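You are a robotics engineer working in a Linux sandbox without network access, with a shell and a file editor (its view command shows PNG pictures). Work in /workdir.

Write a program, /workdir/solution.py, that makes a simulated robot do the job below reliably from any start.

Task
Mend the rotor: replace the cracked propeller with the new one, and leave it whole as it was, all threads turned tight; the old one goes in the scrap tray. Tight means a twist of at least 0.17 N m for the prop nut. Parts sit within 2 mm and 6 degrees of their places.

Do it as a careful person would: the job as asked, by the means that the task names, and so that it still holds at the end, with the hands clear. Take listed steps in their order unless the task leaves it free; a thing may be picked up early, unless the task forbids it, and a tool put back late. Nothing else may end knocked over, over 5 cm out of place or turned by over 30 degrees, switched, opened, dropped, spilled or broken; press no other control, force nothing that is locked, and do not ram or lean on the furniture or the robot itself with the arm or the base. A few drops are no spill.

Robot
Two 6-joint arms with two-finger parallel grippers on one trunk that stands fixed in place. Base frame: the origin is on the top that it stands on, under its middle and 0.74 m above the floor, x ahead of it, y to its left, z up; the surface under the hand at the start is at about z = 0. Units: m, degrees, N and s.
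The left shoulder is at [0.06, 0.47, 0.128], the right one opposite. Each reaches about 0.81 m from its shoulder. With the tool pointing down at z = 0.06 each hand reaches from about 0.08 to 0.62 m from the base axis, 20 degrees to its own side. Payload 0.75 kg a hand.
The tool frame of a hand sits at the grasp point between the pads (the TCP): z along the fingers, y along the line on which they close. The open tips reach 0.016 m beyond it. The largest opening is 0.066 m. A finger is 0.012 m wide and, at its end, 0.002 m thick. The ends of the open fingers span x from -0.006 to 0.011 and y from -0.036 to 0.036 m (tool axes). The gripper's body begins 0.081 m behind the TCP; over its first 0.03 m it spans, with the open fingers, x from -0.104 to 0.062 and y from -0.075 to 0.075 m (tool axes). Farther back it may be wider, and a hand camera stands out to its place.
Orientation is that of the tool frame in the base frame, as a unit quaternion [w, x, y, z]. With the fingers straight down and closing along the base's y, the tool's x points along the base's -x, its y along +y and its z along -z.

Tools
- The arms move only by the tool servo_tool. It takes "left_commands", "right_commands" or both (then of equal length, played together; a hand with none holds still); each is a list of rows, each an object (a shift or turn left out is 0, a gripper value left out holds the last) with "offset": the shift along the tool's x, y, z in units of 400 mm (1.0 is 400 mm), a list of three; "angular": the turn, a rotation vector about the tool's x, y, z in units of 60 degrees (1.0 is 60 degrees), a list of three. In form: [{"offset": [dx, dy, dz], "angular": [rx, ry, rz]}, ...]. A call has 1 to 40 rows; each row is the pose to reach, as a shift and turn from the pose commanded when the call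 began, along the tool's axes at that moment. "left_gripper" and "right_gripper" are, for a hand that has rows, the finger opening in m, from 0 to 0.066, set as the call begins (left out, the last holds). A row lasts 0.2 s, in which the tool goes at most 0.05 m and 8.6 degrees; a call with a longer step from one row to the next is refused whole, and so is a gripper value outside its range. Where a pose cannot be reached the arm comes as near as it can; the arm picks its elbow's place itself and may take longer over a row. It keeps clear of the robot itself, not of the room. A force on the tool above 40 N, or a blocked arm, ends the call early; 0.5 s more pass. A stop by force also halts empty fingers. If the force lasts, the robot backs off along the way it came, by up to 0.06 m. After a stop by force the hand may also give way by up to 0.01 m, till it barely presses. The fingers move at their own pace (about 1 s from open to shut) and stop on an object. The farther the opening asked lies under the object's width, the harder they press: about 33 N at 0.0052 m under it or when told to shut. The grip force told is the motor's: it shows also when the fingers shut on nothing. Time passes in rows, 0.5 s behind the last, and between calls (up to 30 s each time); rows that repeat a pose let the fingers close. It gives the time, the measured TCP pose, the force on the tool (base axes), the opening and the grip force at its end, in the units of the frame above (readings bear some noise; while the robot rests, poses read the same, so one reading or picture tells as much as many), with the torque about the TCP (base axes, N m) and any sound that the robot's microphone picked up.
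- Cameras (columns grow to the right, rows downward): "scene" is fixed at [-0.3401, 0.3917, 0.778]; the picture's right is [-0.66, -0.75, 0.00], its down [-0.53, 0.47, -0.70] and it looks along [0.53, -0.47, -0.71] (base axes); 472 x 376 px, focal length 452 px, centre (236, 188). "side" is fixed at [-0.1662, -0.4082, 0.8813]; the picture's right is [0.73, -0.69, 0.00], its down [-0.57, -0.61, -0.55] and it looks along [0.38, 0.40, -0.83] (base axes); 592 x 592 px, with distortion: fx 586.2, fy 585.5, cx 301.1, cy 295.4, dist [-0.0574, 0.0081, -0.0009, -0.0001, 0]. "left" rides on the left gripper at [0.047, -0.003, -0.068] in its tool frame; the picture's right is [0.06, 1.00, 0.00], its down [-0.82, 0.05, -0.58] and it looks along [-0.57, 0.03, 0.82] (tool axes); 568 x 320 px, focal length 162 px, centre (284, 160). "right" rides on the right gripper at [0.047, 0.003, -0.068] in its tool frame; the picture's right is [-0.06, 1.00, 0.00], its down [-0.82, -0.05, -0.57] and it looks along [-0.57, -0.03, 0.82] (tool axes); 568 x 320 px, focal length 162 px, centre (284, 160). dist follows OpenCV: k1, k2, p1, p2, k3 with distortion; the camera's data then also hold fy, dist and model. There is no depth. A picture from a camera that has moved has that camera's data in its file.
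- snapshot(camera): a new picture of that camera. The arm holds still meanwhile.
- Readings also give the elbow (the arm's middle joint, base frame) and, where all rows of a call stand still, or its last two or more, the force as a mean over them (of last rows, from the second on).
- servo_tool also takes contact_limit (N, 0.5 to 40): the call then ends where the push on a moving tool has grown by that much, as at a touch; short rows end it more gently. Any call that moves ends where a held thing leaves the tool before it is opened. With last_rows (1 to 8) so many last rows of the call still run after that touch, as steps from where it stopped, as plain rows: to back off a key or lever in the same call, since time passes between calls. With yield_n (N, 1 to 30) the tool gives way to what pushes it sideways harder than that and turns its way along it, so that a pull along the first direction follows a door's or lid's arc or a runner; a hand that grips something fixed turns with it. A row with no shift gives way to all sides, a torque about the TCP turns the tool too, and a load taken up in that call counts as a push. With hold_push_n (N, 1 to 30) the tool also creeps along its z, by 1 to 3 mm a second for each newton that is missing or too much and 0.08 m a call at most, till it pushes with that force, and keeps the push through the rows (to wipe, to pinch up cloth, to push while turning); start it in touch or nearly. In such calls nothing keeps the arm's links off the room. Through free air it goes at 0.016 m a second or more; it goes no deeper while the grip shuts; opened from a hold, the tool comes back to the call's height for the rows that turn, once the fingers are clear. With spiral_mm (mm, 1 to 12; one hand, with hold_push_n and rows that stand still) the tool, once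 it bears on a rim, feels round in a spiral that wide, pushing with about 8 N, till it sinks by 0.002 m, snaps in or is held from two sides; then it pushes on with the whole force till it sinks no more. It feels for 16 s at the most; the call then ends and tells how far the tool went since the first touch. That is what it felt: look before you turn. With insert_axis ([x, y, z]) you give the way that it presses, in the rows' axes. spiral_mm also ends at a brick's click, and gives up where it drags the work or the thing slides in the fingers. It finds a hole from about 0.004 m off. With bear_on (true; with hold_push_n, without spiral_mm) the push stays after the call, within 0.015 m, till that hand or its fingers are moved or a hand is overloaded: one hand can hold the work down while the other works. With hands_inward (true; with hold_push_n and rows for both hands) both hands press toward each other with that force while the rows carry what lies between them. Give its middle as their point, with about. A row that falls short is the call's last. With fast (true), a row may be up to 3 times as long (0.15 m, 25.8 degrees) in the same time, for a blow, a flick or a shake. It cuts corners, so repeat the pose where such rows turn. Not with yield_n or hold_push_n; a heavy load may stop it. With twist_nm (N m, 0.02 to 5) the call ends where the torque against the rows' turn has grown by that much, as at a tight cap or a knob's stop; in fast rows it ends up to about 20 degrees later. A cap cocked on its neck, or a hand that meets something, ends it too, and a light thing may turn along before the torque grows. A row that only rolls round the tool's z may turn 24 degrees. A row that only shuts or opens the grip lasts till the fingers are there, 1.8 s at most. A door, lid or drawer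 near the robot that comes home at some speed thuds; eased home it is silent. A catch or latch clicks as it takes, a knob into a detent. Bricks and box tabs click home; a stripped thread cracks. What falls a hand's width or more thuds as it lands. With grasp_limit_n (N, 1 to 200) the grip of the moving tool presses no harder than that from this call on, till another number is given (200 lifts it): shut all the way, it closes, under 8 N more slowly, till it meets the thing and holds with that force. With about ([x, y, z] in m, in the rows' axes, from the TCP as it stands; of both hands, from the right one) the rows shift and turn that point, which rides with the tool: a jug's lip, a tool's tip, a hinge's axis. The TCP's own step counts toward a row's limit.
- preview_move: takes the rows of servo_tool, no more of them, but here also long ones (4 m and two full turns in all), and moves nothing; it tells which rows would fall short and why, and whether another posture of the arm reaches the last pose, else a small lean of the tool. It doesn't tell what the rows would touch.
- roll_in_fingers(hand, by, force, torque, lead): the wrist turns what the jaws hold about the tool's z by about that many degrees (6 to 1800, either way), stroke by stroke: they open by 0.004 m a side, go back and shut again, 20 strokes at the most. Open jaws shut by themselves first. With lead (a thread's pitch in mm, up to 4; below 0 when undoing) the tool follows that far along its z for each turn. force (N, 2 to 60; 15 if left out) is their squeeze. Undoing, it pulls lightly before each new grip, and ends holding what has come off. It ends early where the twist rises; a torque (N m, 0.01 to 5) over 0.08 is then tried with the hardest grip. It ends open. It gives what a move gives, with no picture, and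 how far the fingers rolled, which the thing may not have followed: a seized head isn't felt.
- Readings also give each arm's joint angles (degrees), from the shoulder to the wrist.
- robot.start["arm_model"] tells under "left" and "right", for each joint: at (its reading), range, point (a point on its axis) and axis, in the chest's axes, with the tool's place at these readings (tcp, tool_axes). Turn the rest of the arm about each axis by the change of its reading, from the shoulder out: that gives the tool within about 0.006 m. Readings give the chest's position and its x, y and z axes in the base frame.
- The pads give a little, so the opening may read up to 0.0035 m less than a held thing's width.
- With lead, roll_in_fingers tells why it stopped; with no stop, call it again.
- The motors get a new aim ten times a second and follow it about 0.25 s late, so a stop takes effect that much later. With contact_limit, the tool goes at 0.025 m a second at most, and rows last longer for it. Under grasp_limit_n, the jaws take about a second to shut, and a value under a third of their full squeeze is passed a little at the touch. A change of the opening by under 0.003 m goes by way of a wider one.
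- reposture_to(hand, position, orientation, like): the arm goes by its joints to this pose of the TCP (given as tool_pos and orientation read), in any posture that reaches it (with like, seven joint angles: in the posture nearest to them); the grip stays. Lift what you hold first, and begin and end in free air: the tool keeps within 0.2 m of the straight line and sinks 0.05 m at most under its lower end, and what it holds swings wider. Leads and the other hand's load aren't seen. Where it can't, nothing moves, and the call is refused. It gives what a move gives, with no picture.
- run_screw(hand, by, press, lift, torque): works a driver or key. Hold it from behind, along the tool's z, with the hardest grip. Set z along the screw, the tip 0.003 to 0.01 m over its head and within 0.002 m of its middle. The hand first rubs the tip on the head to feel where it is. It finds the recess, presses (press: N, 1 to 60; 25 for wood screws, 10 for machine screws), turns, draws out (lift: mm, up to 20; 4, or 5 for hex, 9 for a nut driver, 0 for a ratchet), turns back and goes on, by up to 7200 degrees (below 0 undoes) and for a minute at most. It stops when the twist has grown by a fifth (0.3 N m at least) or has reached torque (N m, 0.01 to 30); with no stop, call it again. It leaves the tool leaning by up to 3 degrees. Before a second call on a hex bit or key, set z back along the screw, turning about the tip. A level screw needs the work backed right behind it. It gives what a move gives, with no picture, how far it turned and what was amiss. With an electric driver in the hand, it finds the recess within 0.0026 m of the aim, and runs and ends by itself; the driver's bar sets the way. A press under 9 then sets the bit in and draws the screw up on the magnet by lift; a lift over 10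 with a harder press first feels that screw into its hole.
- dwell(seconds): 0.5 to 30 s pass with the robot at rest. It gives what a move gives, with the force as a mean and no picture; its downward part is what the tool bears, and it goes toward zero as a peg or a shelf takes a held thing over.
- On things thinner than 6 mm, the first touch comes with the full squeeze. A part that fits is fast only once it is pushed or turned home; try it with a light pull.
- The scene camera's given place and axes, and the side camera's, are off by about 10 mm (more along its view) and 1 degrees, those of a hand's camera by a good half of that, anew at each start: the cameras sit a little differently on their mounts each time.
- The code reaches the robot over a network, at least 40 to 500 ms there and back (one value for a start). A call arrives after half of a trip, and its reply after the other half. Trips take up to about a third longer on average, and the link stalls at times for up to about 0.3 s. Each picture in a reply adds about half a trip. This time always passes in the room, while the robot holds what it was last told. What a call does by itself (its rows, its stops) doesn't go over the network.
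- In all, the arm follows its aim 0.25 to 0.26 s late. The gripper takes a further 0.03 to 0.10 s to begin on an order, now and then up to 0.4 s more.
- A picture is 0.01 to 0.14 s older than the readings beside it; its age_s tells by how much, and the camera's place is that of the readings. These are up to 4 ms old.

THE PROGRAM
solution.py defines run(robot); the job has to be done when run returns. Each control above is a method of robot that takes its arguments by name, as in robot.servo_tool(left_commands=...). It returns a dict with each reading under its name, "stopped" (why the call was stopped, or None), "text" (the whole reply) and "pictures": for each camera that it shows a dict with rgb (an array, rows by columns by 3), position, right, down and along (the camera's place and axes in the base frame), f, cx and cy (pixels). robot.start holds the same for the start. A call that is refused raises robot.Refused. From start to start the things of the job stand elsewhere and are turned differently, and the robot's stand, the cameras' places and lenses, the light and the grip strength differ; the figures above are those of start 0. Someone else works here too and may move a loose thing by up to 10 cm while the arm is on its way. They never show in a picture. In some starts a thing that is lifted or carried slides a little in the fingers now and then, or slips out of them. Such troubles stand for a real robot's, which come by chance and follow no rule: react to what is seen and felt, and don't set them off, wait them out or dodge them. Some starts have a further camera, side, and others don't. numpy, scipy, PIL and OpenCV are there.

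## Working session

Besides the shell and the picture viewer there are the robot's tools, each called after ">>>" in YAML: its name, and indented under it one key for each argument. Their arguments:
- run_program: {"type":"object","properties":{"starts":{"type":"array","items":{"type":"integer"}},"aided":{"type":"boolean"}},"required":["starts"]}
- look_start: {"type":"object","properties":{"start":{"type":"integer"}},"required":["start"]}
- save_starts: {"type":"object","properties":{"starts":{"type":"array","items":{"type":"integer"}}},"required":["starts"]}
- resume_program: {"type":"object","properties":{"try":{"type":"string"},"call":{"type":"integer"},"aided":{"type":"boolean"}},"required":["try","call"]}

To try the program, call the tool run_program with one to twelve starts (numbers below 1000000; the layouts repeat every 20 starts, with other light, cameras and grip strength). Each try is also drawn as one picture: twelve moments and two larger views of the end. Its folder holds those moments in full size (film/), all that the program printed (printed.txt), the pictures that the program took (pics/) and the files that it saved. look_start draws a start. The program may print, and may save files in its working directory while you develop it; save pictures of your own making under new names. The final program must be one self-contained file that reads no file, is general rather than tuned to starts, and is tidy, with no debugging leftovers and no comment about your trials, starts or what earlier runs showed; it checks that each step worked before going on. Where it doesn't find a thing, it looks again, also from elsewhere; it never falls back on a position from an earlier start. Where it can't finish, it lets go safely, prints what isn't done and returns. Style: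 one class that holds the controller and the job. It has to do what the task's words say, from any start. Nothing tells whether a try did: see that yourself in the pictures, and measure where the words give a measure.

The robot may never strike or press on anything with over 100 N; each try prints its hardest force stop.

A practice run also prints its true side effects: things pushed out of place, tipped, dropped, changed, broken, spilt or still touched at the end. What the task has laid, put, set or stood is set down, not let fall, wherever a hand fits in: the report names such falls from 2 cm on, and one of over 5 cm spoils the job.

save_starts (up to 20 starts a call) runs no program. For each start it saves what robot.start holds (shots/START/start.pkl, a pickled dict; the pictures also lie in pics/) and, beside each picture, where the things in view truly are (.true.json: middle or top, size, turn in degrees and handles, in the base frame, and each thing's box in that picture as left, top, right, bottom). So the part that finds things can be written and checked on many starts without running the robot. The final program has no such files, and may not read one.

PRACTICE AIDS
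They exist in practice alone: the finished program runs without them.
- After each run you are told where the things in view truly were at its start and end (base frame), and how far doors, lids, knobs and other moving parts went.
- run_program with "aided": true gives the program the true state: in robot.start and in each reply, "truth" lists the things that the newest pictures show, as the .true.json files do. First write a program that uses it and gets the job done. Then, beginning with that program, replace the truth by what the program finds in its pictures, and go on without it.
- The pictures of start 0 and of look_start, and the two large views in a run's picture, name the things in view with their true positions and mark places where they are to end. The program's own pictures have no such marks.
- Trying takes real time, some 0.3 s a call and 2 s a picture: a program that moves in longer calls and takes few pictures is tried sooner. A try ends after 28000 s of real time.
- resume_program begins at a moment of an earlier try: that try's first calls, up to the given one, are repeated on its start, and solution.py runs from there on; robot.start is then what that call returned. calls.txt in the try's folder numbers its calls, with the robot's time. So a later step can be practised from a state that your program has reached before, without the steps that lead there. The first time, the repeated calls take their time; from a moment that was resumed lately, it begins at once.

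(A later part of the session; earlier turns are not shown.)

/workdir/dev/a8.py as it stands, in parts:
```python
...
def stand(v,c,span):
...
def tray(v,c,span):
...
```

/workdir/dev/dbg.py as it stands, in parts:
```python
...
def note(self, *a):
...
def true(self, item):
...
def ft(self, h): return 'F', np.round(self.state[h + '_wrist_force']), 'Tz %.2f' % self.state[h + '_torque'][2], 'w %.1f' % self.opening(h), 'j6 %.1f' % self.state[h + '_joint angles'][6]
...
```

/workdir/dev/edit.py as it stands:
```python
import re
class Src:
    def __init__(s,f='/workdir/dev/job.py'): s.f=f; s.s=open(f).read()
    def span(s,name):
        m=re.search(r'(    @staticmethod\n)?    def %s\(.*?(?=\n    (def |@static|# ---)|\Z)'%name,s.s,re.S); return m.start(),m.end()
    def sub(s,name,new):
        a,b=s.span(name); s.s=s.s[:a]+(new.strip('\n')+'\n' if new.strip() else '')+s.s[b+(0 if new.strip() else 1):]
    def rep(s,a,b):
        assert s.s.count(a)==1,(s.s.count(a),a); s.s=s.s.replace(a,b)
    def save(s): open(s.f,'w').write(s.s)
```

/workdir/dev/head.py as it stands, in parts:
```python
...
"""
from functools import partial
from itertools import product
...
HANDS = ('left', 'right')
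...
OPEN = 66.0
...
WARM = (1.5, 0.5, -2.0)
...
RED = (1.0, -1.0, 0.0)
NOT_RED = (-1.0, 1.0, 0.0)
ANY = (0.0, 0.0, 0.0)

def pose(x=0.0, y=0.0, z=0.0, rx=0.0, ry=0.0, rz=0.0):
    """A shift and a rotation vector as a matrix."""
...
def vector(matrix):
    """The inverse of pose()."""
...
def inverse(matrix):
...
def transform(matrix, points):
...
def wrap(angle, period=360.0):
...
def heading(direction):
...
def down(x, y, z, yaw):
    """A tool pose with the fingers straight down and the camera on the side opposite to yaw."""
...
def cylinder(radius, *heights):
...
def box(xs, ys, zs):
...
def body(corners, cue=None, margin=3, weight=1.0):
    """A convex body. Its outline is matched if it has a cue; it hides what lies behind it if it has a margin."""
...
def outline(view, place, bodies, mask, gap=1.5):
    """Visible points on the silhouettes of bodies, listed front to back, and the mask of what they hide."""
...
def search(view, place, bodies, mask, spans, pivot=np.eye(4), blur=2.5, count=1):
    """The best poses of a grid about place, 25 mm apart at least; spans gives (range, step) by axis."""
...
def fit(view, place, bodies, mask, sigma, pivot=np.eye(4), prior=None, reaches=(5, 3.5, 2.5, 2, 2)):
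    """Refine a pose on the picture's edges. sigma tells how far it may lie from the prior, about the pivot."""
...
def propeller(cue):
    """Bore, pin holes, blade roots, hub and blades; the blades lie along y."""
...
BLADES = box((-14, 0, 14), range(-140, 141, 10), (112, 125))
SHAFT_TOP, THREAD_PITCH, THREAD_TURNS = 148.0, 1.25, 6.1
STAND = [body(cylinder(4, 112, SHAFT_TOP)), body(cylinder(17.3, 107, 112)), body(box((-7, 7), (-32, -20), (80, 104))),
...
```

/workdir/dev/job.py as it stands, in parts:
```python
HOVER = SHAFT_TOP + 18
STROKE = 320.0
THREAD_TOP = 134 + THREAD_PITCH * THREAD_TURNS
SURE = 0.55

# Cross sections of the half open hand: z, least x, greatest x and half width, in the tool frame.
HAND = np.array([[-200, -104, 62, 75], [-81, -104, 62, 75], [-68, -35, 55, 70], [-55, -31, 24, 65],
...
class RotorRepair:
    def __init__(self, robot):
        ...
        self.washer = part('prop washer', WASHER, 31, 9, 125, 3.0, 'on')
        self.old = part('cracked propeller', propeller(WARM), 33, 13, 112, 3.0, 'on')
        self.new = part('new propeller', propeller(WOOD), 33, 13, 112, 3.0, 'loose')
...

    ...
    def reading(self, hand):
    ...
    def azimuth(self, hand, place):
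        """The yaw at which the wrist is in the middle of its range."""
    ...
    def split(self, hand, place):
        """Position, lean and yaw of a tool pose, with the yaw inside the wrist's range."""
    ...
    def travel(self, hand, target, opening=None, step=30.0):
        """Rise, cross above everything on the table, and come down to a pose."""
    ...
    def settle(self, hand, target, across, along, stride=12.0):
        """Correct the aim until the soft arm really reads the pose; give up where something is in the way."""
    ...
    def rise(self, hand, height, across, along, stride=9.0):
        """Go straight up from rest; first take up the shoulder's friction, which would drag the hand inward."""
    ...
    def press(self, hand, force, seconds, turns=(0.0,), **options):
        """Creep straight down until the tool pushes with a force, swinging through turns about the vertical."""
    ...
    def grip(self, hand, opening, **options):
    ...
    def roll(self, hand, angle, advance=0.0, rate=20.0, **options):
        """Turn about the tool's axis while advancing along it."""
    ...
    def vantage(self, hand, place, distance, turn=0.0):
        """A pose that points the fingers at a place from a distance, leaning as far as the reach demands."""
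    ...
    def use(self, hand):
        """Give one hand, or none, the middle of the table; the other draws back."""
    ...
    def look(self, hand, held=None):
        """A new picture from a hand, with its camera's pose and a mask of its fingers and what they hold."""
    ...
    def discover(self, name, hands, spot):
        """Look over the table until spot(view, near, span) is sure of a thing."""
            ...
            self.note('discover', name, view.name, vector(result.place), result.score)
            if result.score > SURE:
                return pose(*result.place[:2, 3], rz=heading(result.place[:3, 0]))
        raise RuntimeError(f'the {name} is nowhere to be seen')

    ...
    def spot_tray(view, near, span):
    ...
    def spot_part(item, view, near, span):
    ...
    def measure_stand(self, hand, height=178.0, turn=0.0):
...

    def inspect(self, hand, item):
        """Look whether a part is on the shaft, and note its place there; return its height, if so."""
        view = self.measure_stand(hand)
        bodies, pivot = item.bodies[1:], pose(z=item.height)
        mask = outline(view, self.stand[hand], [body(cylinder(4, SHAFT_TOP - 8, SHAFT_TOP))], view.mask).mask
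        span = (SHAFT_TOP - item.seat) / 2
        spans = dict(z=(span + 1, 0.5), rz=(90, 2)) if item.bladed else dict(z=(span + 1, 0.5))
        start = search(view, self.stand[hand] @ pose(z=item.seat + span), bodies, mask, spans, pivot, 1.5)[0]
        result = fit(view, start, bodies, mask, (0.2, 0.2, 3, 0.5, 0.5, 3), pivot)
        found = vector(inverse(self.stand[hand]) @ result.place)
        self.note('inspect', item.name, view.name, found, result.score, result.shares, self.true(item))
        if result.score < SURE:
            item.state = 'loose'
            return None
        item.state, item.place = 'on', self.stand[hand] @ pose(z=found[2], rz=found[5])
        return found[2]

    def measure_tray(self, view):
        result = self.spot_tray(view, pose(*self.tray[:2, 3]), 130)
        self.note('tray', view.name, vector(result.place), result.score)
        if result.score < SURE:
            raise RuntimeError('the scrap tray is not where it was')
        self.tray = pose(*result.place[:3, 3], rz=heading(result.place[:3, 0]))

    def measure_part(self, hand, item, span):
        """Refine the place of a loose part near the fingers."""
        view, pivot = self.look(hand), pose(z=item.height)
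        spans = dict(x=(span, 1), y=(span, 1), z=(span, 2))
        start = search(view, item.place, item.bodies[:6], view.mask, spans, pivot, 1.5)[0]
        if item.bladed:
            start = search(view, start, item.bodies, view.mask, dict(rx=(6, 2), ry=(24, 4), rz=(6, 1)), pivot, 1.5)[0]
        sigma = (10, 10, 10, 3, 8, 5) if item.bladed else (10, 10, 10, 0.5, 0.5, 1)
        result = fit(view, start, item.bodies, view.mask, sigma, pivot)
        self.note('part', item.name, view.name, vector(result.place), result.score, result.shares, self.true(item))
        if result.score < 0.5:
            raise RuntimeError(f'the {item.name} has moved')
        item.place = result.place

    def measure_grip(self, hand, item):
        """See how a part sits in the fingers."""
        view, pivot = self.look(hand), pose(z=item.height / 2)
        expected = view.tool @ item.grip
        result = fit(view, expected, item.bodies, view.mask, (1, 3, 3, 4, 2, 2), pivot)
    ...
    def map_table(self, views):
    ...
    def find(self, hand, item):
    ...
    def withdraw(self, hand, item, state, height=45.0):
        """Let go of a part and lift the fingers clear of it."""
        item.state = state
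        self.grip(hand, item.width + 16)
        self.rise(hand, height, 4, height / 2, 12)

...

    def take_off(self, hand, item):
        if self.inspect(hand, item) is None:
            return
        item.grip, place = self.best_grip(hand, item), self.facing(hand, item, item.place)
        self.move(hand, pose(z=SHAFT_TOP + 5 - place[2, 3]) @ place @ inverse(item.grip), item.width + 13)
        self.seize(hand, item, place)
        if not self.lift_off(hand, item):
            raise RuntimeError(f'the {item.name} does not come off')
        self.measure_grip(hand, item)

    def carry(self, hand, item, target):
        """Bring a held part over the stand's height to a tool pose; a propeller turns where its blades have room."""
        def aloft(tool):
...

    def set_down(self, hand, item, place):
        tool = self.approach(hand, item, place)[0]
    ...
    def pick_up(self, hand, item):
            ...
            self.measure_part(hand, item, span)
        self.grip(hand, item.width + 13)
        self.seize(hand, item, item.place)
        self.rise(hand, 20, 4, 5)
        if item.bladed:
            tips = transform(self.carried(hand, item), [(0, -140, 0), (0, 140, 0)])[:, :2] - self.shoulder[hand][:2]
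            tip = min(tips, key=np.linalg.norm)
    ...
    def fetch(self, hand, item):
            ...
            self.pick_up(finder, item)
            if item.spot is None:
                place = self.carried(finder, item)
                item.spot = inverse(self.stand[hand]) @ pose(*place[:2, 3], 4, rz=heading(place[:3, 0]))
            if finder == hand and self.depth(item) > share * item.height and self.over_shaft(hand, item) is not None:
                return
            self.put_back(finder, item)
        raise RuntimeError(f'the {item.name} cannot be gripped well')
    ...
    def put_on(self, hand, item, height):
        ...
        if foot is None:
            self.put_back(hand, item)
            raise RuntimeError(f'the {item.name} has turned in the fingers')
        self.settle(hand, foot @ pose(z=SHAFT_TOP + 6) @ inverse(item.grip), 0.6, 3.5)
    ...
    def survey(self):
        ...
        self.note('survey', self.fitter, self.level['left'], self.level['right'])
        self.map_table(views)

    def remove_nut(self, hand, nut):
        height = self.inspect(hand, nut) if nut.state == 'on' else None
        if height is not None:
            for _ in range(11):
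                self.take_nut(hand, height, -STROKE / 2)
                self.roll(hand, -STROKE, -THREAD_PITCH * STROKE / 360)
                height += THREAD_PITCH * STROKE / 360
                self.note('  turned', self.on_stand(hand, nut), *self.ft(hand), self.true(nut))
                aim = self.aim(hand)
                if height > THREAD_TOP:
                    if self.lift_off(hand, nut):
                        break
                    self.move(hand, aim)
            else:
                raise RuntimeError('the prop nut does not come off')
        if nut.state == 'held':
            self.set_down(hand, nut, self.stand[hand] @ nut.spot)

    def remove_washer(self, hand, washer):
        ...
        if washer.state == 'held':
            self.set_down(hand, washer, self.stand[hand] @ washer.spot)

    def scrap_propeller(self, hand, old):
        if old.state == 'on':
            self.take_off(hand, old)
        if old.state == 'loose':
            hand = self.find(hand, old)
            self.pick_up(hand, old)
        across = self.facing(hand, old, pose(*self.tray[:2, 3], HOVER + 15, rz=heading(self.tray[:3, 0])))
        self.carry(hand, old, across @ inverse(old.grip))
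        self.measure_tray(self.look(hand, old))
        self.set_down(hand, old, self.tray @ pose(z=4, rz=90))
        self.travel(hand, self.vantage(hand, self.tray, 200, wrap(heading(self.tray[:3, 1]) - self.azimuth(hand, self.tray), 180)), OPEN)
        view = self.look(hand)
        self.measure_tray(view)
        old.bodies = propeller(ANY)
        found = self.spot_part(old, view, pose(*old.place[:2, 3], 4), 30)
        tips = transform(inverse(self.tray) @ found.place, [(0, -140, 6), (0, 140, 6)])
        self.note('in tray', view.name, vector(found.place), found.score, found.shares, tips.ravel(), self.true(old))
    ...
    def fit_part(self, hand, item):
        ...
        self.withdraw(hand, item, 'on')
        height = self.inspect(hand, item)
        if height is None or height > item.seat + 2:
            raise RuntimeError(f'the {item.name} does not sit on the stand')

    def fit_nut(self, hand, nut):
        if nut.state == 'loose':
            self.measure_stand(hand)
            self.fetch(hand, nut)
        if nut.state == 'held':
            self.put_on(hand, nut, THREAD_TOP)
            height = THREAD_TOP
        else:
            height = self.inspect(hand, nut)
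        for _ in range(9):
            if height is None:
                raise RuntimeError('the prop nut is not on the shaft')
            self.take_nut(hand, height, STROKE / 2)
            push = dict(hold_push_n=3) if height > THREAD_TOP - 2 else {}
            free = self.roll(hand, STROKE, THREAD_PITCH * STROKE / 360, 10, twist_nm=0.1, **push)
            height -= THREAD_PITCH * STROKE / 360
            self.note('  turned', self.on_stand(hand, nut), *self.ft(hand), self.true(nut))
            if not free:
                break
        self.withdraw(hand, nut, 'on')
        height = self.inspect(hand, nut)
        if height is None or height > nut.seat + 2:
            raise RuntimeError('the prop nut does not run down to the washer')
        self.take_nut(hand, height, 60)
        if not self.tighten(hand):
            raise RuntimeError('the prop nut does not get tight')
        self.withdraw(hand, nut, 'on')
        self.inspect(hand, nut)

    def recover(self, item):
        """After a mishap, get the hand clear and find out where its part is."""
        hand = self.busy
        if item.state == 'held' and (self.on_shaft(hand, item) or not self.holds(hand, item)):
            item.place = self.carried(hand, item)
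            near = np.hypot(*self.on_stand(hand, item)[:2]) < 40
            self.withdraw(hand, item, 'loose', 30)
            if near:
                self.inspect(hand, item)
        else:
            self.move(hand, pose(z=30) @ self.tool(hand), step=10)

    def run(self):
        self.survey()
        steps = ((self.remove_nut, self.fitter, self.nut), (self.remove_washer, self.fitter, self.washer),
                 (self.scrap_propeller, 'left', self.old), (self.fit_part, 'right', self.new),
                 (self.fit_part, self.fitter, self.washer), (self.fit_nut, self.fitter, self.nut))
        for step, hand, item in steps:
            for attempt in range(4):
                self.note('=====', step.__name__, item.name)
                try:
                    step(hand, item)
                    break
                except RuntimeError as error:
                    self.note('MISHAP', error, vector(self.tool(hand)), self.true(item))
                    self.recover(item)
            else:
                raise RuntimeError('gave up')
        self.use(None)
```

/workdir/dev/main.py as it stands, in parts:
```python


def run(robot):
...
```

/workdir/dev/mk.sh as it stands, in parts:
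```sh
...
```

```bash
cd /workdir/dev; cp job.py job_v3.py; python3 - <<'EOF'
from edit import Src
S=Src()
S.sub('inspect','''
    def inspect(self, hand, item):
        """Look whether a part is on the shaft, and note its place there; return its height, if so."""
        bodies, pivot = item.bodies[1:], pose(z=item.height)
        span = (SHAFT_TOP - item.seat) / 2
        spans = dict(z=(span + 1, 0.5), rz=(90, 2)) if item.bladed else dict(z=(span + 1, 0.5))
        for height, turn in ((178, 0), (190, 30)):
            view = self.measure_stand(hand, height, turn)
            mask = outline(view, self.stand[hand], [body(cylinder(4, SHAFT_TOP - 8, SHAFT_TOP))], view.mask).mask
            start = search(view, self.stand[hand] @ pose(z=item.seat + span), bodies, mask, spans, pivot, 1.5)[0]
            result = fit(view, start, bodies, mask, (0.2, 0.2, 3, 0.5, 0.5, 3), pivot)
            found = vector(inverse(self.stand[hand]) @ result.place)
            self.note('inspect', item.name, view.name, found, result.score, result.shares, self.true(item))
            if result.score > SURE:
                item.state, item.place = 'on', self.stand[hand] @ pose(z=found[2], rz=found[5])
                return found[2]
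        item.state = 'loose'
        return None
''')
S.sub('measure_tray','''
    def measure_tray(self, view):
        """Note the place of the tray, and in it that of the old propeller; tell whether the picture shows it."""
        result = self.spot_tray(view, pose(*self.tray[:2, 3]), 130)
        self.note('tray', view.name, vector(result.place), result.score)
        if result.score > SURE:
            self.tray = pose(*result.place[:3, 3], rz=heading(result.place[:3, 0]))
        self.old.spot = inverse(self.stand[view.hand]) @ self.tray @ pose(z=4, rz=90)
        return result.score > SURE

    def in_tray(self, hand):
        """Look whether the old propeller lies inside the tray."""
        for _ in range(2):
            self.use(hand)
            turn = wrap(heading(self.tray[:3, 1]) - self.azimuth(hand, self.tray), 180)
            self.travel(hand, self.vantage(hand, self.tray, 200, turn), OPEN)
            view = self.look(hand)
            if self.measure_tray(view):
                result = self.spot_part(self.old, view, self.tray @ pose(z=4), 30)
                tips = transform(inverse(self.tray) @ result.place, BLADE_TIPS)
                self.note('in tray', view.name, vector(result.place), result.score, tips.ravel(), self.true(self.old))
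                return result.score > SURE and (abs(tips) < (162, 52, 28)).all()
            self.tray = self.discover('scrap tray', HANDS, self.spot_tray)
        return False
''')
S.rep("transform(self.carried(hand, item), [(0, -140, 0), (0, 140, 0)])","transform(self.carried(hand, item), BLADE_TIPS)")
S.sub('set_down','''
    def set_down(self, hand, item):
        """Set a held part down on its spot."""
        place = self.stand[hand] @ item.spot
        tool = self.approach(hand, item, place)[0]
        if np.abs(vector(inverse(self.tool(hand)) @ tool)).max() > 35:
            self.carry(hand, item, pose(z=45) @ tool)
            tool = self.approach(hand, item, place)[0]
        self.settle(hand, pose(z=24) @ tool, 2.5, 7)
        self.press(hand, 3, 4)
        self.note('pressed', item.name, vector(self.carried(hand, item)), *self.ft(hand))
        self.withdraw(hand, item, 'loose')
''')
S.sub('lower','')
S.sub('put_back','')
S.rep("self.put_back(finder, item)","self.set_down(finder, item)")
S.rep("""            self.put_back(hand, item)
            raise RuntimeError(f'the {item.name} has turned""","""            raise RuntimeError(f'the {item.name} has turned""")
S.rep("""        item.state = state
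        self.grip(hand, item.width + 16)""","""        if item.state == 'held':
            item.place = self.carried(hand, item)
        item.state = state
        self.grip(hand, item.width + 16)""")
S.rep("""            if item.spot is None:
                place = self.carried(finder, item)
                item.spot = inverse(self.stand[hand]) @ pose(*place[:2, 3], 4, rz=heading(place[:3, 0]))
""","")
S.rep("""        self.grip(hand, item.width + 13)
        self.seize(hand, item, item.place)
""","""        if item.spot is None:
            item.spot = inverse(self.stand[hand]) @ pose(*item.place[:2, 3], 4, rz=heading(item.place[:3, 0]))
        self.grip(hand, item.width + 13)
        self.seize(hand, item, item.place)
""")
S.sub('take_off','''
    def take_off(self, hand, item):
        """Take a part off the shaft, if it is there."""
        if self.inspect(hand, item) is None:
            return
        item.grip, place = self.best_grip(hand, item), self.facing(hand, item, item.place)
        self.move(hand, pose(z=SHAFT_TOP + 5 - place[2, 3]) @ place @ inverse(item.grip), item.width + 13)
        self.seize(hand, item, place)
        if not self.lift_off(hand, item):
            raise RuntimeError(f'the {item.name} does not come off')
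        self.measure_grip(hand, item)
''')
S.rep("""        self.map_table(views)
""","""        self.map_table(views)
        self.old.spot = inverse(self.stand['left']) @ self.tray @ pose(z=4, rz=90)
""")
S.sub('remove_nut','''
    def remove_nut(self, hand, nut):
        height = self.inspect(hand, nut) if nut.state == 'on' else None
        if height is None:
            return
        for _ in range(11):
            self.take_nut(hand, height, -STROKE / 2)
            self.roll(hand, -STROKE, -THREAD_PITCH * STROKE / 360)
            height += THREAD_PITCH * STROKE / 360
            self.note('  turned', self.on_stand(hand, nut), *self.ft(hand), self.true(nut))
            if height > THREAD_TOP:
                aim = self.aim(hand)
                if self.lift_off(hand, nut):
                    self.set_down(hand, nut)
                    return
                self.move(hand, aim)
        raise RuntimeError('the prop nut does not come off')
''')
S.rep("self.set_down(hand, washer, self.stand[hand] @ washer.spot)","self.set_down(hand, washer)")
S.sub('scrap_propeller','''
    def scrap_propeller(self, hand, old):
        if old.state == 'on':
            self.take_off(hand, old)
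        if old.state == 'loose':
            if self.in_tray(hand):
                return
            hand = self.find(hand, old)
            self.pick_up(hand, old)
        across = self.facing(hand, old, pose(*self.tray[:2, 3], HOVER + 15, rz=heading(self.tray[:3, 0])))
        self.carry(hand, old, across @ inverse(old.grip))
        self.measure_tray(self.look(hand, old))
        self.set_down(hand, old)
        if not self.in_tray(hand):
            raise RuntimeError('the cracked propeller does not lie in the scrap tray')
''')
S.rep("""        if result.score > SURE:
            self.tray = pose(*result.place[:3, 3], rz=heading(result.place[:3, 0]))""","""        if result.score > SURE:
            self.tray = pose(*result.place[:3, 3], rz=heading(result.place[:3, 0]))""")
S.rep("result = self.spot_part(self.old, view, self.tray @ pose(z=4), 30)","result = self.spot_part(self.old, view, self.tray @ pose(z=4), 30)")
S.rep("propeller(WARM)","propeller(ANY)")
S.sub('fit_nut','''
    def fit_nut(self, hand, nut):
        if nut.state == 'loose':
            self.measure_stand(hand)
            self.fetch(hand, nut)
            self.put_on(hand, nut, THREAD_TOP)
            height = THREAD_TOP
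        else:
            height = self.inspect(hand, nut)
        if height is None:
            raise RuntimeError('the prop nut is not on the shaft')
        for _ in range(9):
            self.take_nut(hand, height, STROKE / 2)
            push = dict(hold_push_n=3) if height > THREAD_TOP - 2 else {}
            free = self.roll(hand, STROKE, THREAD_PITCH * STROKE / 360, 10, twist_nm=0.1, **push)
            height -= THREAD_PITCH * STROKE / 360
            self.note('  turned', self.on_stand(hand, nut), *self.ft(hand), self.true(nut))
            if not free:
                break
        self.withdraw(hand, nut, 'on')
        if not self.seated(hand, nut):
            if not free:
                self.remove_nut(hand, nut)
            raise RuntimeError('the prop nut does not run down to the washer')
        self.take_nut(hand, nut.seat, 60)
        tight = self.tighten(hand)
        self.withdraw(hand, nut, 'on')
        if not (tight and self.seated(hand, nut)):
            raise RuntimeError('the prop nut does not get tight')
''')
S.rep("""        height = self.inspect(hand, item)
        if height is None or height > item.seat + 2:
""","""        if not self.seated(hand, item):
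""")
S.rep('''    def measure_tray(self''','''    def seated(self, hand, item):
        height = self.inspect(hand, item)
        return height is not None and height < item.seat + 1.7

    def measure_tray(self''')
S.sub('recover','''
    def recover(self, item):
        """After a mishap, free the hand and find out whether its part is on the shaft."""
        hand = self.busy
        self.command[hand] = self.reading(hand)
        if item.state != 'held':
            self.rise(hand, 30, 8, 15)
        elif self.holds(hand, item) and not self.on_shaft(hand, item):
            self.rise(hand, 20, 8, 10)
            self.set_down(hand, item)
        else:
            near = np.hypot(*self.on_stand(hand, item)[:2]) < 150
            self.withdraw(hand, item, 'loose', 30)
            if near:
                self.inspect(hand, item)

    def persist(self, step, hand, item):
        """Do a step of the job, starting it anew after a mishap."""
        for attempt in range(ATTEMPTS):
            self.note('=====', step.__name__, item.name)
            try:
                if attempt:
                    self.recover(item)
                return step(hand, item)
            except RuntimeError as error:
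                self.note('MISHAP', error, vector(self.tool(self.busy)), self.true(item))
                if attempt == ATTEMPTS - 1:
                    raise

    def let_go(self):
        """Set down whatever is still in the fingers: on its spot, or else on what lies under it."""
        for item in self.parts:
            with suppress(RuntimeError, self.robot.Refused):
                if item.state == 'held':
                    self.recover(item)
            with suppress(RuntimeError, self.robot.Refused):
                if item.state == 'held':
                    for _ in range(4):
                        self.press(self.busy, 3, 6)
                    self.withdraw(self.busy, item, 'loose')
''')
S.sub('run','''
    def run(self):
        steps = [('take off the prop nut', self.remove_nut, None, self.nut),
                 ('take off the prop washer', self.remove_washer, None, self.washer),
                 ('put the cracked propeller in the scrap tray', self.scrap_propeller, 'left', self.old),
                 ('fit the new propeller', self.fit_part, 'right', self.new),
                 ('fit the prop washer', self.fit_part, None, self.washer),
                 ('fit and tighten the prop nut', self.fit_nut, None, self.nut)]
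        try:
            self.survey()
            while steps:
                _, step, hand, item = steps[0]
                self.persist(step, hand or self.fitter, item)
                steps.pop(0)
        except (RuntimeError, self.robot.Refused) as error:
            self.note('GAVE UP', traceback.format_exc())
            print(f'Stopped, as {error}. Not done: {"; ".join(step[0] for step in steps)}.')
            self.let_go()
        with suppress(RuntimeError, self.robot.Refused):
            self.use(None)
''')
S.rep("SURE = 0.55\n","SURE = 0.55\nATTEMPTS = 5\n")
S.save()
H=Src('/workdir/dev/head.py')
H.rep("SHAFT_TOP, THREAD_PITCH","BLADE_TIPS = box((0,), (-140, 140), (6.5,))\nSHAFT_TOP, THREAD_PITCH")
H.rep("from functools import","from contextlib import suppress\nfrom functools import")
H.rep("NOT_RED = (-1.0, 1.0, 0.0)\n","")
H.save()
EOF
cat > inject.py <<'EOF'


import random
_seed = random.Random()
PLAN = PLANS[_seed.randrange(len(PLANS))]
_carry, _move, _persist = RotorRepair.carry, RotorRepair.move, RotorRepair.persist
def persist(self, step, hand, item):
    self.where = step.__name__[:3] + item.name.split()[0 if item.bladed else 1][:3]; self.legs = 0
    return _persist(self, step, hand, item)
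def move(self, hand, target, opening=None, step=30.0):
    held = [p for p in self.parts if p.state == 'held']
    if step == 16 and held and self.where in PLAN and np.linalg.norm((target - self.aim(hand))[:2, 3]) > 60:
        PLAN.remove(self.where); a = self.split(hand, self.aim(hand)); p = a + (self.split(hand, target) - a) * _seed.uniform(0.1, 0.9)
        _move(self, hand, pose(*p[:6]) @ down(0, 0, 0, p[6]), None, 16)
        self.note('INJECT', self.where, vector(self.tool(hand))[:3])
        self.grip(hand, held[0].width + 6)
    return _move(self, hand, target, opening, step)
RotorRepair.persist, RotorRepair.move = persist, move
EOF
echo "PLANS = [['remnut','remwas','scrcra','fitnew'],['fitnut','fitwas','scrcra','fitnew']]" > plan.py
./mk.sh head.py job.py dbg.py plan.py inject.py main.py; sed -n '/def spot_part/,/return max/p' job.py
```

```text
    def spot_part(item, view, near, span):
        pivot, results = pose(z=item.height), []
        round_parts = [item.bodies[0], item.bodies[5 if item.bladed else 1]]
        for place in search(view, near, round_parts, view.mask, dict(x=(span, 2), y=(span, 2)), blur=1.5, count=6):
            for yaw in range(0, 180, 30) if item.bladed else [0]:
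                spans = dict(x=(2, 2), y=(2, 2), rz=(15, 2)) if item.bladed else dict(x=(4, 1), y=(4, 1), z=(12, 4))
                start = search(view, place @ pose(rz=yaw), item.bodies, view.mask, spans, pivot, 2)[0]
                results.append(fit(view, start, item.bodies, view.mask, (10, 10, 8, 4, 4, 10), pivot, reaches=(3, 2)))
        return max(results, key=lambda r: r.score)
```

```bash
cd /workdir/dev; python3 - <<'EOF'
from edit import Src
S=Src()
S.rep("propeller(ANY)","propeller(WARM)")
S.rep("""        self.command[hand] = self.reading(hand)
        if item.state != 'held':""","""        if item.state != 'held':""")
S.rep("""            self.take_off(hand, old)
        if old.state == 'loose':
""","""            self.take_off(hand, old)
        old.bodies = propeller(ANY)
        if old.state == 'loose':
""")
S.save()
EOF
./mk.sh head.py job.py dbg.py plan.py inject.py main.py
```

```text
(no output)
```

>>> run_program:
  starts: [100,101,102,103,105,115,117,104]
  aided: true

```text
start 100: the program ran to its end; ended at 347 s after 210 calls; force stops 0; side effects: rotor cracked was dropped, not set down; picture: runs/022_start100/film.png
truly, at the start (base frame, m): new propeller middle [0.142, -0.246, 0.007], turned -161.0 degrees; prop washer middle [0.2, 0.01, 0.13], turned -90.0 degrees; prop nut middle [0.2, 0.01, 0.144], turned -90.0 degrees; cracked propeller middle [0.2, 0.01, 0.119], turned -90.0 degrees; scrap tray top [0.255, 0.26, 0.004], turned -90.0 degrees; peg board middle [0.23, -0.23, 0.008], turned -90.0 degrees; leaflet middle [0.494, -0.093, 0.133], turned -84.0 degrees; scrap tray middle [0.255, 0.26, 0.014], turned -90.0 degrees
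truly, at the end (base frame, m): new propeller middle [0.222, 0.071, 0.029], turned -144.0 degrees; prop washer middle [0.331, 0.067, 0.005], turned -57.0 degrees; prop nut middle [0.273, 0.108, 0.01], turned 43.0 degrees; cracked propeller middle [0.237, 0.189, 0.03], turned -60.0 degrees; scrap tray top [0.255, 0.26, 0.004], turned -90.0 degrees; peg board middle [0.23, -0.23, 0.008], turned -90.0 degrees; scrap tray middle [0.255, 0.26, 0.014], turned -90.0 degrees; leaflet middle [0.494, -0.093, 0.133], turned -84.0 degrees
Stopped, as the right hand has no room for the cracked propeller. Not done: put the cracked propeller in the scrap tray; fit the new propeller; fit the prop washer; fit and tighten the prop nut.

start 101: the program ran to its end; ended at 617 s after 464 calls; force stops 0; side effects: none; picture: runs/022_start101/film.png
truly, at the start (base frame, m): new propeller middle [0.215, -0.311, 0.012], turned -57.0 degrees; prop washer middle [0.25, 0.01, 0.13], turned -90.0 degrees; prop nut middle [0.25, 0.01, 0.144], turned -90.0 degrees; cracked propeller middle [0.25, 0.01, 0.119], turned -90.0 degrees; scrap tray top [0.305, 0.26, 0.004], turned -90.0 degrees; leaflet middle [0.516, -0.077, 0.133], turned -93.0 degrees; peg board middle [0.254, -0.269, 0.008], turned -65.0 degrees; scrap tray middle [0.305, 0.26, 0.014], turned -90.0 degrees
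truly, at the end (base frame, m): new propeller middle [0.25, 0.01, 0.119], turned -90.0 degrees; prop washer middle [0.25, 0.01, 0.13], turned -160.0 degrees; prop nut middle [0.221, 0.158, 0.015], turned -101.0 degrees; cracked propeller middle [0.3, 0.254, 0.011], turned -1.0 degrees; scrap tray top [0.305, 0.252, 0.004], turned -90.0 degrees; peg board middle [0.255, -0.271, 0.008], turned -65.0 degrees; scrap tray middle [0.305, 0.252, 0.014], turned -90.0 degrees
Stopped, as the left hand has no room for the prop nut. Not done: fit and tighten the prop nut.

start 102: the program ran to its end; ended at 349 s after 199 calls; force stops 0; side effects: none; picture: runs/022_start102/film.png
truly, at the start (base frame, m): new propeller middle [0.12, -0.27, 0.007], turned 61.0 degrees; prop washer middle [0.3, -0.04, 0.13], turned -90.0 degrees; prop nut middle [0.3, -0.04, 0.144], turned -90.0 degrees; cracked propeller middle [0.3, -0.04, 0.119], turned -90.0 degrees; scrap tray top [0.355, 0.21, 0.004], turned -90.0 degrees; peg board middle [0.192, -0.231, 0.008], turned -66.0 degrees; scrap tray middle [0.355, 0.21, 0.014], turned -90.0 degrees; leaflet middle [0.567, -0.2, 0.133], turned -77.0 degrees
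truly, at the end (base frame, m): new propeller middle [0.12, -0.27, 0.007], turned 61.0 degrees; prop washer middle [0.181, -0.038, 0.005], turned -62.0 degrees; prop nut middle [0.182, 0.023, 0.01], turned 173.0 degrees; cracked propeller middle [0.347, 0.214, 0.031], turned -91.0 degrees; scrap tray top [0.355, 0.21, 0.004], turned -90.0 degrees; peg board middle [0.192, -0.231, 0.008], turned -66.0 degrees; scrap tray middle [0.355, 0.21, 0.014], turned -90.0 degrees; leaflet middle [0.567, -0.2, 0.133], turned -77.0 degrees
Stopped, as the left hand has no room for the cracked propeller. Not done: put the cracked propeller in the scrap tray; fit the new propeller; fit the prop washer; fit and tighten the prop nut.

start 103: the program ran to its end; ended at 294 s after 187 calls; force stops 0; side effects: rotor cracked was dropped, not set down; picture: runs/022_start103/film.png
truly, at the start (base frame, m): new propeller middle [0.229, -0.357, 0.013], turned 68.0 degrees; prop washer middle [0.2, 0.01, 0.13], turned -90.0 degrees; prop nut middle [0.2, 0.01, 0.144], turned -90.0 degrees; cracked propeller middle [0.2, 0.01, 0.119], turned -90.0 degrees; scrap tray top [0.255, 0.26, 0.004], turned -90.0 degrees; leaflet middle [0.534, -0.101, 0.133], turned -90.0 degrees; peg board middle [0.173, -0.288, 0.008], turned -82.0 degrees; scrap tray middle [0.255, 0.26, 0.014], turned -90.0 degrees
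truly, at the end (base frame, m): new propeller middle [0.229, -0.357, 0.013], turned 68.0 degrees; prop washer middle [0.321, 0.067, 0.005], turned -115.0 degrees; prop nut middle [0.3, 0.111, 0.01], turned 163.0 degrees; cracked propeller middle [0.286, 0.07, 0.008], turned -36.0 degrees; scrap tray top [0.255, 0.26, 0.004], turned -90.0 degrees; scrap tray middle [0.255, 0.26, 0.014], turned -90.0 degrees; peg board middle [0.173, -0.288, 0.008], turned -82.0 degrees
Stopped, as the left hand has no room for the cracked propeller. Not done: put the cracked propeller in the scrap tray; fit the new propeller; fit the prop washer; fit and tighten the prop nut.

start 105: the program ran to its end; ended at 629 s after 504 calls; force stops 0; side effects: none; picture: runs/022_start105/film.png
truly, at the start (base frame, m): new propeller middle [0.312, -0.189, 0.007], turned -53.0 degrees; prop washer middle [0.2, -0.04, 0.13], turned -90.0 degrees; prop nut middle [0.2, -0.04, 0.144], turned -90.0 degrees; cracked propeller middle [0.2, -0.04, 0.119], turned -90.0 degrees; scrap tray top [0.255, 0.21, 0.004], turned -90.0 degrees; scrap tray middle [0.255, 0.21, 0.014], turned -90.0 degrees; peg board middle [0.23, -0.28, 0.008], turned -90.0 degrees; leaflet middle [0.523, -0.225, 0.133], turned -90.0 degrees
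truly, at the end (base frame, m): new propeller middle [0.2, -0.04, 0.119], turned -90.0 degrees; prop washer middle [0.2, -0.04, 0.13], turned 16.0 degrees; prop nut middle [-0.081, -0.051, 0.015], turned 131.0 degrees; cracked propeller middle [0.256, 0.219, 0.011], turned -1.0 degrees; scrap tray top [0.254, 0.221, 0.004], turned -91.0 degrees; scrap tray middle [0.254, 0.221, 0.014], turned -91.0 degrees; peg board middle [0.231, -0.279, 0.008], turned -88.0 degrees
Stopped, as the stand is not where it was seen. Not done: fit and tighten the prop nut.

start 115: the program ran to its end; ended at 302 s after 207 calls; force stops 0; side effects: rotor cracked was dropped, not set down; picture: runs/022_start115/film.png
truly, at the start (base frame, m): new propeller middle [0.221, -0.252, 0.013], turned 136.0 degrees; prop washer middle [0.15, 0.01, 0.13], turned -90.0 degrees; prop nut middle [0.15, 0.01, 0.144], turned -90.0 degrees; cracked propeller middle [0.15, 0.01, 0.119], turned -90.0 degrees; scrap tray top [0.205, 0.26, 0.004], turned -90.0 degrees; leaflet middle [0.471, -0.135, 0.133], turned -87.0 degrees; peg board middle [0.201, -0.186, 0.008], turned -95.0 degrees; scrap tray middle [0.205, 0.26, 0.014], turned -90.0 degrees
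truly, at the end (base frame, m): new propeller middle [0.206, 0.06, 0.017], turned 138.0 degrees; prop washer middle [0.268, 0.078, 0.005], turned -11.0 degrees; prop nut middle [0.298, 0.012, 0.01], turned 137.0 degrees; cracked propeller middle [0.241, 0.068, 0.011], turned -75.0 degrees; scrap tray top [0.205, 0.26, 0.004], turned -90.0 degrees; scrap tray middle [0.205, 0.26, 0.014], turned -90.0 degrees; peg board middle [0.206, -0.18, 0.008], turned -95.0 degrees; leaflet middle [0.471, -0.135, 0.133], turned -87.0 degrees
Stopped, as the right hand has no room for the cracked propeller. Not done: put the cracked propeller in the scrap tray; fit the new propeller; fit the prop washer; fit and tighten the prop nut.

start 117: the program ran to its end; ended at 312 s after 204 calls; force stops 0; side effects: rotor cracked was dropped, not set down; picture: runs/022_start117/film.png
truly, at the start (base frame, m): new propeller middle [0.243, -0.265, 0.011], turned 62.0 degrees; prop washer middle [0.1, -0.09, 0.13], turned -90.0 degrees; prop nut middle [0.1, -0.09, 0.144], turned -90.0 degrees; cracked propeller middle [0.1, -0.09, 0.119], turned -90.0 degrees; scrap tray top [0.155, 0.16, 0.004], turned -90.0 degrees; leaflet middle [0.451, -0.138, 0.133], turned -94.0 degrees; peg board middle [0.173, -0.322, 0.008], turned -103.0 degrees
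truly, at the end (base frame, m): new propeller middle [0.171, 0.059, 0.025], turned 73.0 degrees; prop washer middle [0.216, -0.163, 0.005], turned -86.0 degrees; prop nut middle [-0.021, -0.15, 0.01], turned 145.0 degrees; cracked propeller middle [0.193, -0.045, 0.007], turned -73.0 degrees; scrap tray top [0.155, 0.16, 0.004], turned -90.0 degrees; peg board middle [0.172, -0.322, 0.008], turned -103.0 degrees; leaflet middle [0.451, -0.138, 0.133], turned -94.0 degrees; scrap tray middle [0.155, 0.16, 0.014], turned -90.0 degrees
Stopped, as the right hand has no room for the cracked propeller. Not done: put the cracked propeller in the scrap tray; fit the new propeller; fit the prop washer; fit and tighten the prop nut.

start 104: the program ran to its end; ended at 951 s after 613 calls; force stops 0; side effects: none; picture: runs/022_start104/film.png
truly, at the start (base frame, m): new propeller middle [0.253, -0.274, 0.012], turned -136.0 degrees; prop washer middle [0.3, 0.06, 0.13], turned -90.0 degrees; prop nut middle [0.3, 0.06, 0.144], turned -90.0 degrees; cracked propeller middle [0.3, 0.06, 0.119], turned -90.0 degrees; scrap tray top [0.355, 0.31, 0.004], turned -90.0 degrees; peg board middle [0.311, -0.202, 0.008], turned -107.0 degrees; scrap tray middle [0.355, 0.31, 0.014], turned -90.0 degrees; leaflet middle [0.661, 0.139, 0.133], turned -91.0 degrees
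truly, at the end (base frame, m): new propeller middle [0.3, 0.06, 0.119], turned -91.0 degrees; prop washer middle [0.3, 0.06, 0.13], turned 23.0 degrees; prop nut middle [0.785, -0.327, 0.013], turned 133.0 degrees; cracked propeller middle [0.351, 0.314, 0.011], turned 179.0 degrees; scrap tray top [0.355, 0.316, 0.004], turned -90.0 degrees; scrap tray middle [0.355, 0.316, 0.014], turned -90.0 degrees; peg board middle [0.314, -0.204, 0.008], turned -106.0 degrees
Stopped, as the prop nut is nowhere to be seen. Not done: fit and tighten the prop nut.
```

```bash
cd /workdir; for s in 100 102 103 115 117; do echo "--- $s"; sed -n '/INJECT scrcra/,$p' runs/022_start$s/log.txt | grep -E "INJECT|MISHAP|spot |sweep|in tray|part |inspect" | cut -c1-200 | head -9; done
```

```text
--- 100
[141 230s] INJECT scrcra [238.2 159.5 183.9]
[142 231s] MISHAP the cracked propeller has slipped out of the fingers [ 239.1   160.9   184.   -126.77 -125.38   -0.11] true(233,187,29 y-58 t17)
[147 236s] in tray v022 [256.83 241.43  -2.65  -1.06  -1.38  61.77] 0.24 [ 124.95  -78.42   11.31 -119.62   57.71    3.78] true(233,187,29 y-58 t17)
[149 239s] spot cracked propeller v023 [232.58 181.12   9.85   4.52  -5.62  31.31] 0.77 true(233,187,29 y-58 t17)
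[149 239s] MISHAP the left hand has no room for the cracked propeller [ 238.1   168.4   360.9   -89.37 -156.09    0.1 ] true(233,187,29 y-58 t17)
[154 246s] in tray v024 [273.83 264.07   3.92   0.55  -0.01 107.82] 0.19 [ 160.48   55.65   11.91 -106.62  -28.36   13.23] true(233,187,29 y-58 t17)
[156 249s] spot cracked propeller v025 [231.29 182.13  19.66   7.97 -10.18  31.19] 0.82 true(233,187,29 y-58 t17)
[156 249s] MISHAP the left hand has no room for the cracked propeller [ 230.9   184.2   203.6   -88.77 -156.16   -0.25] true(233,187,29 y-58 t17)
[161 254s] in tray v026 [256.18 242.81   0.96   0.13  -0.63  62.99] 0.22 [ 127.47  -75.13   11.05 -121.32   53.34   10.03] true(233,187,29 y-58 t17)
--- 102
[137 248s] INJECT scrcra [325.3  74.9 198.9]
[138 249s] MISHAP the cracked propeller has slipped out of the fingers [325.1   75.4  199.3  117.64 120.48 -14.63] true(409,110,23 y-85 t18)
[144 256s] inspect cracked propeller v022 [  0.08   0.01 114.08  -0.17  -0.14  53.92] 0.19 [0.38 0.3  0.   0.   0.26 0.18 0.15] true(409,110,23 y-85 t18)
[148 260s] inspect cracked propeller v023 [  0.     0.05 140.67   0.14  -0.05  -3.54] 0.22 [0.78 0.   0.   0.   0.18 0.   0.24] true(409,110,23 y-85 t18)
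[151 265s] in tray v024 [362.49 212.61   7.21   0.84   0.34  18.72] 0.24 [  49.19 -131.78   12.09  -29.26  136.98   16.4 ] true(409,110,23 y-85 t18)
[153 268s] spot cracked propeller v025 [409.52 118.37  17.05   9.54 -12.06   4.94] 0.73 true(409,110,23 y-85 t18)
[156 274s] part cracked propeller v026 [ 409.59  114.09   18.2    22.81   14.91 -171.34] 0.80 [1.   1.   1.   0.   0.   0.67 0.9  0.63] true(409,110,23 y-85 t18)
[158 276s] part cracked propeller v027 [ 408.6   114.6    18.27   21.9    14.83 -171.26] 0.79 [1.   1.   1.   0.   0.   0.75 0.89 0.61] true(409,110,23 y-85 t18)
[181 302s] MISHAP the left hand has no room for the cracked propeller [352.1  208.8  185.6  117.33 119.15  -7.29] true(353,210,184 y-90 t0)
--- 103
[151 242s] INJECT scrcra [202.8  65.7 170.2]
[152 243s] MISHAP the cracked propeller has slipped out of the fingers [ 203.9    66.9   170.3  -129.37 -122.56   -1.06] true(288,72,11 y-34 t10)
[157 248s] inspect cracked propeller v022 [  0.15   0.03 109.1    0.03  -0.12 -18.4 ] 0.22 [0.5  0.02 0.   0.   0.72 0.04 0.16] true(286,70,8 y-36 t6)
[161 253s] inspect cracked propeller v023 [ -0.09   0.02 109.33   0.01   0.11 -14.78] 0.16 [0.05 0.   0.   0.   0.71 0.03 0.1 ] true(286,70,8 y-36 t6)
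[164 257s] in tray v024 [232.35 258.74   3.39   0.59  -0.31  42.76] 0.18 [  81.9   -97.82   12.42 -114.81  101.43   14.53] true(286,70,8 y-36 t6)
[166 260s] spot cracked propeller v025 [287.28  67.55   1.84  -1.1   -3.35  49.25] 0.75 true(286,70,8 y-36 t6)
[166 260s] MISHAP the left hand has no room for the cracked propeller [204.1   84.9  346.3  102.52 144.97  -2.61] true(286,70,8 y-36 t6)
[170 266s] in tray v026 [253.72 245.82   0.95  -1.06  -2.63  59.65] 0.20 [ 128.36  -78.17   15.68 -117.34   55.73    5.3 ] true(286,70,8 y-36 t6)
[172 270s] spot cracked propeller v027 [283.44  74.2    1.79   0.31  -3.75  50.88] 0.82 true(286,70,8 y-36 t6)
--- 115
[141 207s] INJECT scrcra [169.1  55.3 166.1]
[142 208s] MISHAP the cracked propeller has slipped out of the fingers [ 169.7    56.6   166.7  -124.92 -128.71   -0.3 ] true(241,68,12 y-75 t19)
[147 212s] inspect cracked propeller v022 [ -0.06  -0.02 111.18  -0.15  -0.07  24.03] 0.23 [0.01 0.75 0.   0.   0.56 0.17 0.12] true(241,68,12 y-75 t19)
[151 216s] inspect cracked propeller v023 [  0.03   0.05 117.87   0.11   0.03  68.11] 0.18 [0.44 0.01 0.   0.   0.35 0.07 0.19] true(241,68,12 y-75 t19)
[154 219s] in tray v024 [206.27 251.11   0.21  -0.18  -1.45   6.36] 0.20 [  15.29 -150.6     9.43   -7.15  128.5     8.15] true(241,68,12 y-75 t19)
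[156 222s] spot cracked propeller v025 [245.12  71.71  -7.61   0.76  -4.62  14.71] 0.54 true(241,68,12 y-75 t19)
[158 225s] sweep cracked propeller v026 [149.2  -89.26   0.37   0.4   -1.75 157.8 ] 0.44 true(241,68,12 y-75 t19)
[161 230s] sweep cracked propeller v027 [ 216.04 -250.21    1.76    1.33   -0.72   48.91] 0.73 true(241,68,12 y-75 t19)
[163 232s] spot cracked propeller v028 [ 219.48 -253.18    5.36   -0.11    0.34   48.22] 0.82 true(241,68,12 y-75 t19)
--- 117
[141 216s] INJECT scrcra [164.7 -42.1 172. ]
[142 217s] MISHAP the cracked propeller has slipped out of the fingers [165.3  -41.6  172.5  118.69 122.04 -13.79] true(193,-45,7 y-73 t2)
[148 222s] inspect cracked propeller v022 [  0.2   -0.02 110.66   0.22  -0.12 -26.07] 0.26 [0.75 0.   0.   0.   0.6  0.11 0.17] true(193,-45,7 y-73 t2)
[152 226s] inspect cracked propeller v023 [  0.15   0.04 109.6    0.04  -0.17 -20.05] 0.18 [0.25 0.01 0.   0.   0.68 0.   0.12] true(193,-45,7 y-73 t2)
[155 230s] in tray v024 [160.38 151.93   3.92  -0.17   1.41   4.95] 0.20 [   2.81 -144.75   13.77  -11.04  134.91   13.21] true(193,-45,7 y-73 t2)
[157 232s] spot cracked propeller v025 [ 54.61 -65.64  -0.43  -1.54   3.9    9.51] 0.43 true(193,-45,7 y-73 t2)
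[159 236s] sweep cracked propeller v026 [ 64.97 -27.38   1.49  -3.53   1.94  17.61] 0.37 true(193,-45,7 y-73 t2)
[162 241s] sweep cracked propeller v027 [ 246.24 -264.23    4.38   13.62    1.45  148.39] 0.81 true(193,-45,7 y-73 t2)
[164 243s] spot cracked propeller v028 [ 242.77 -262.89    4.68   16.71    0.65  148.6 ] 0.90 true(193,-45,7 y-73 t2)
```

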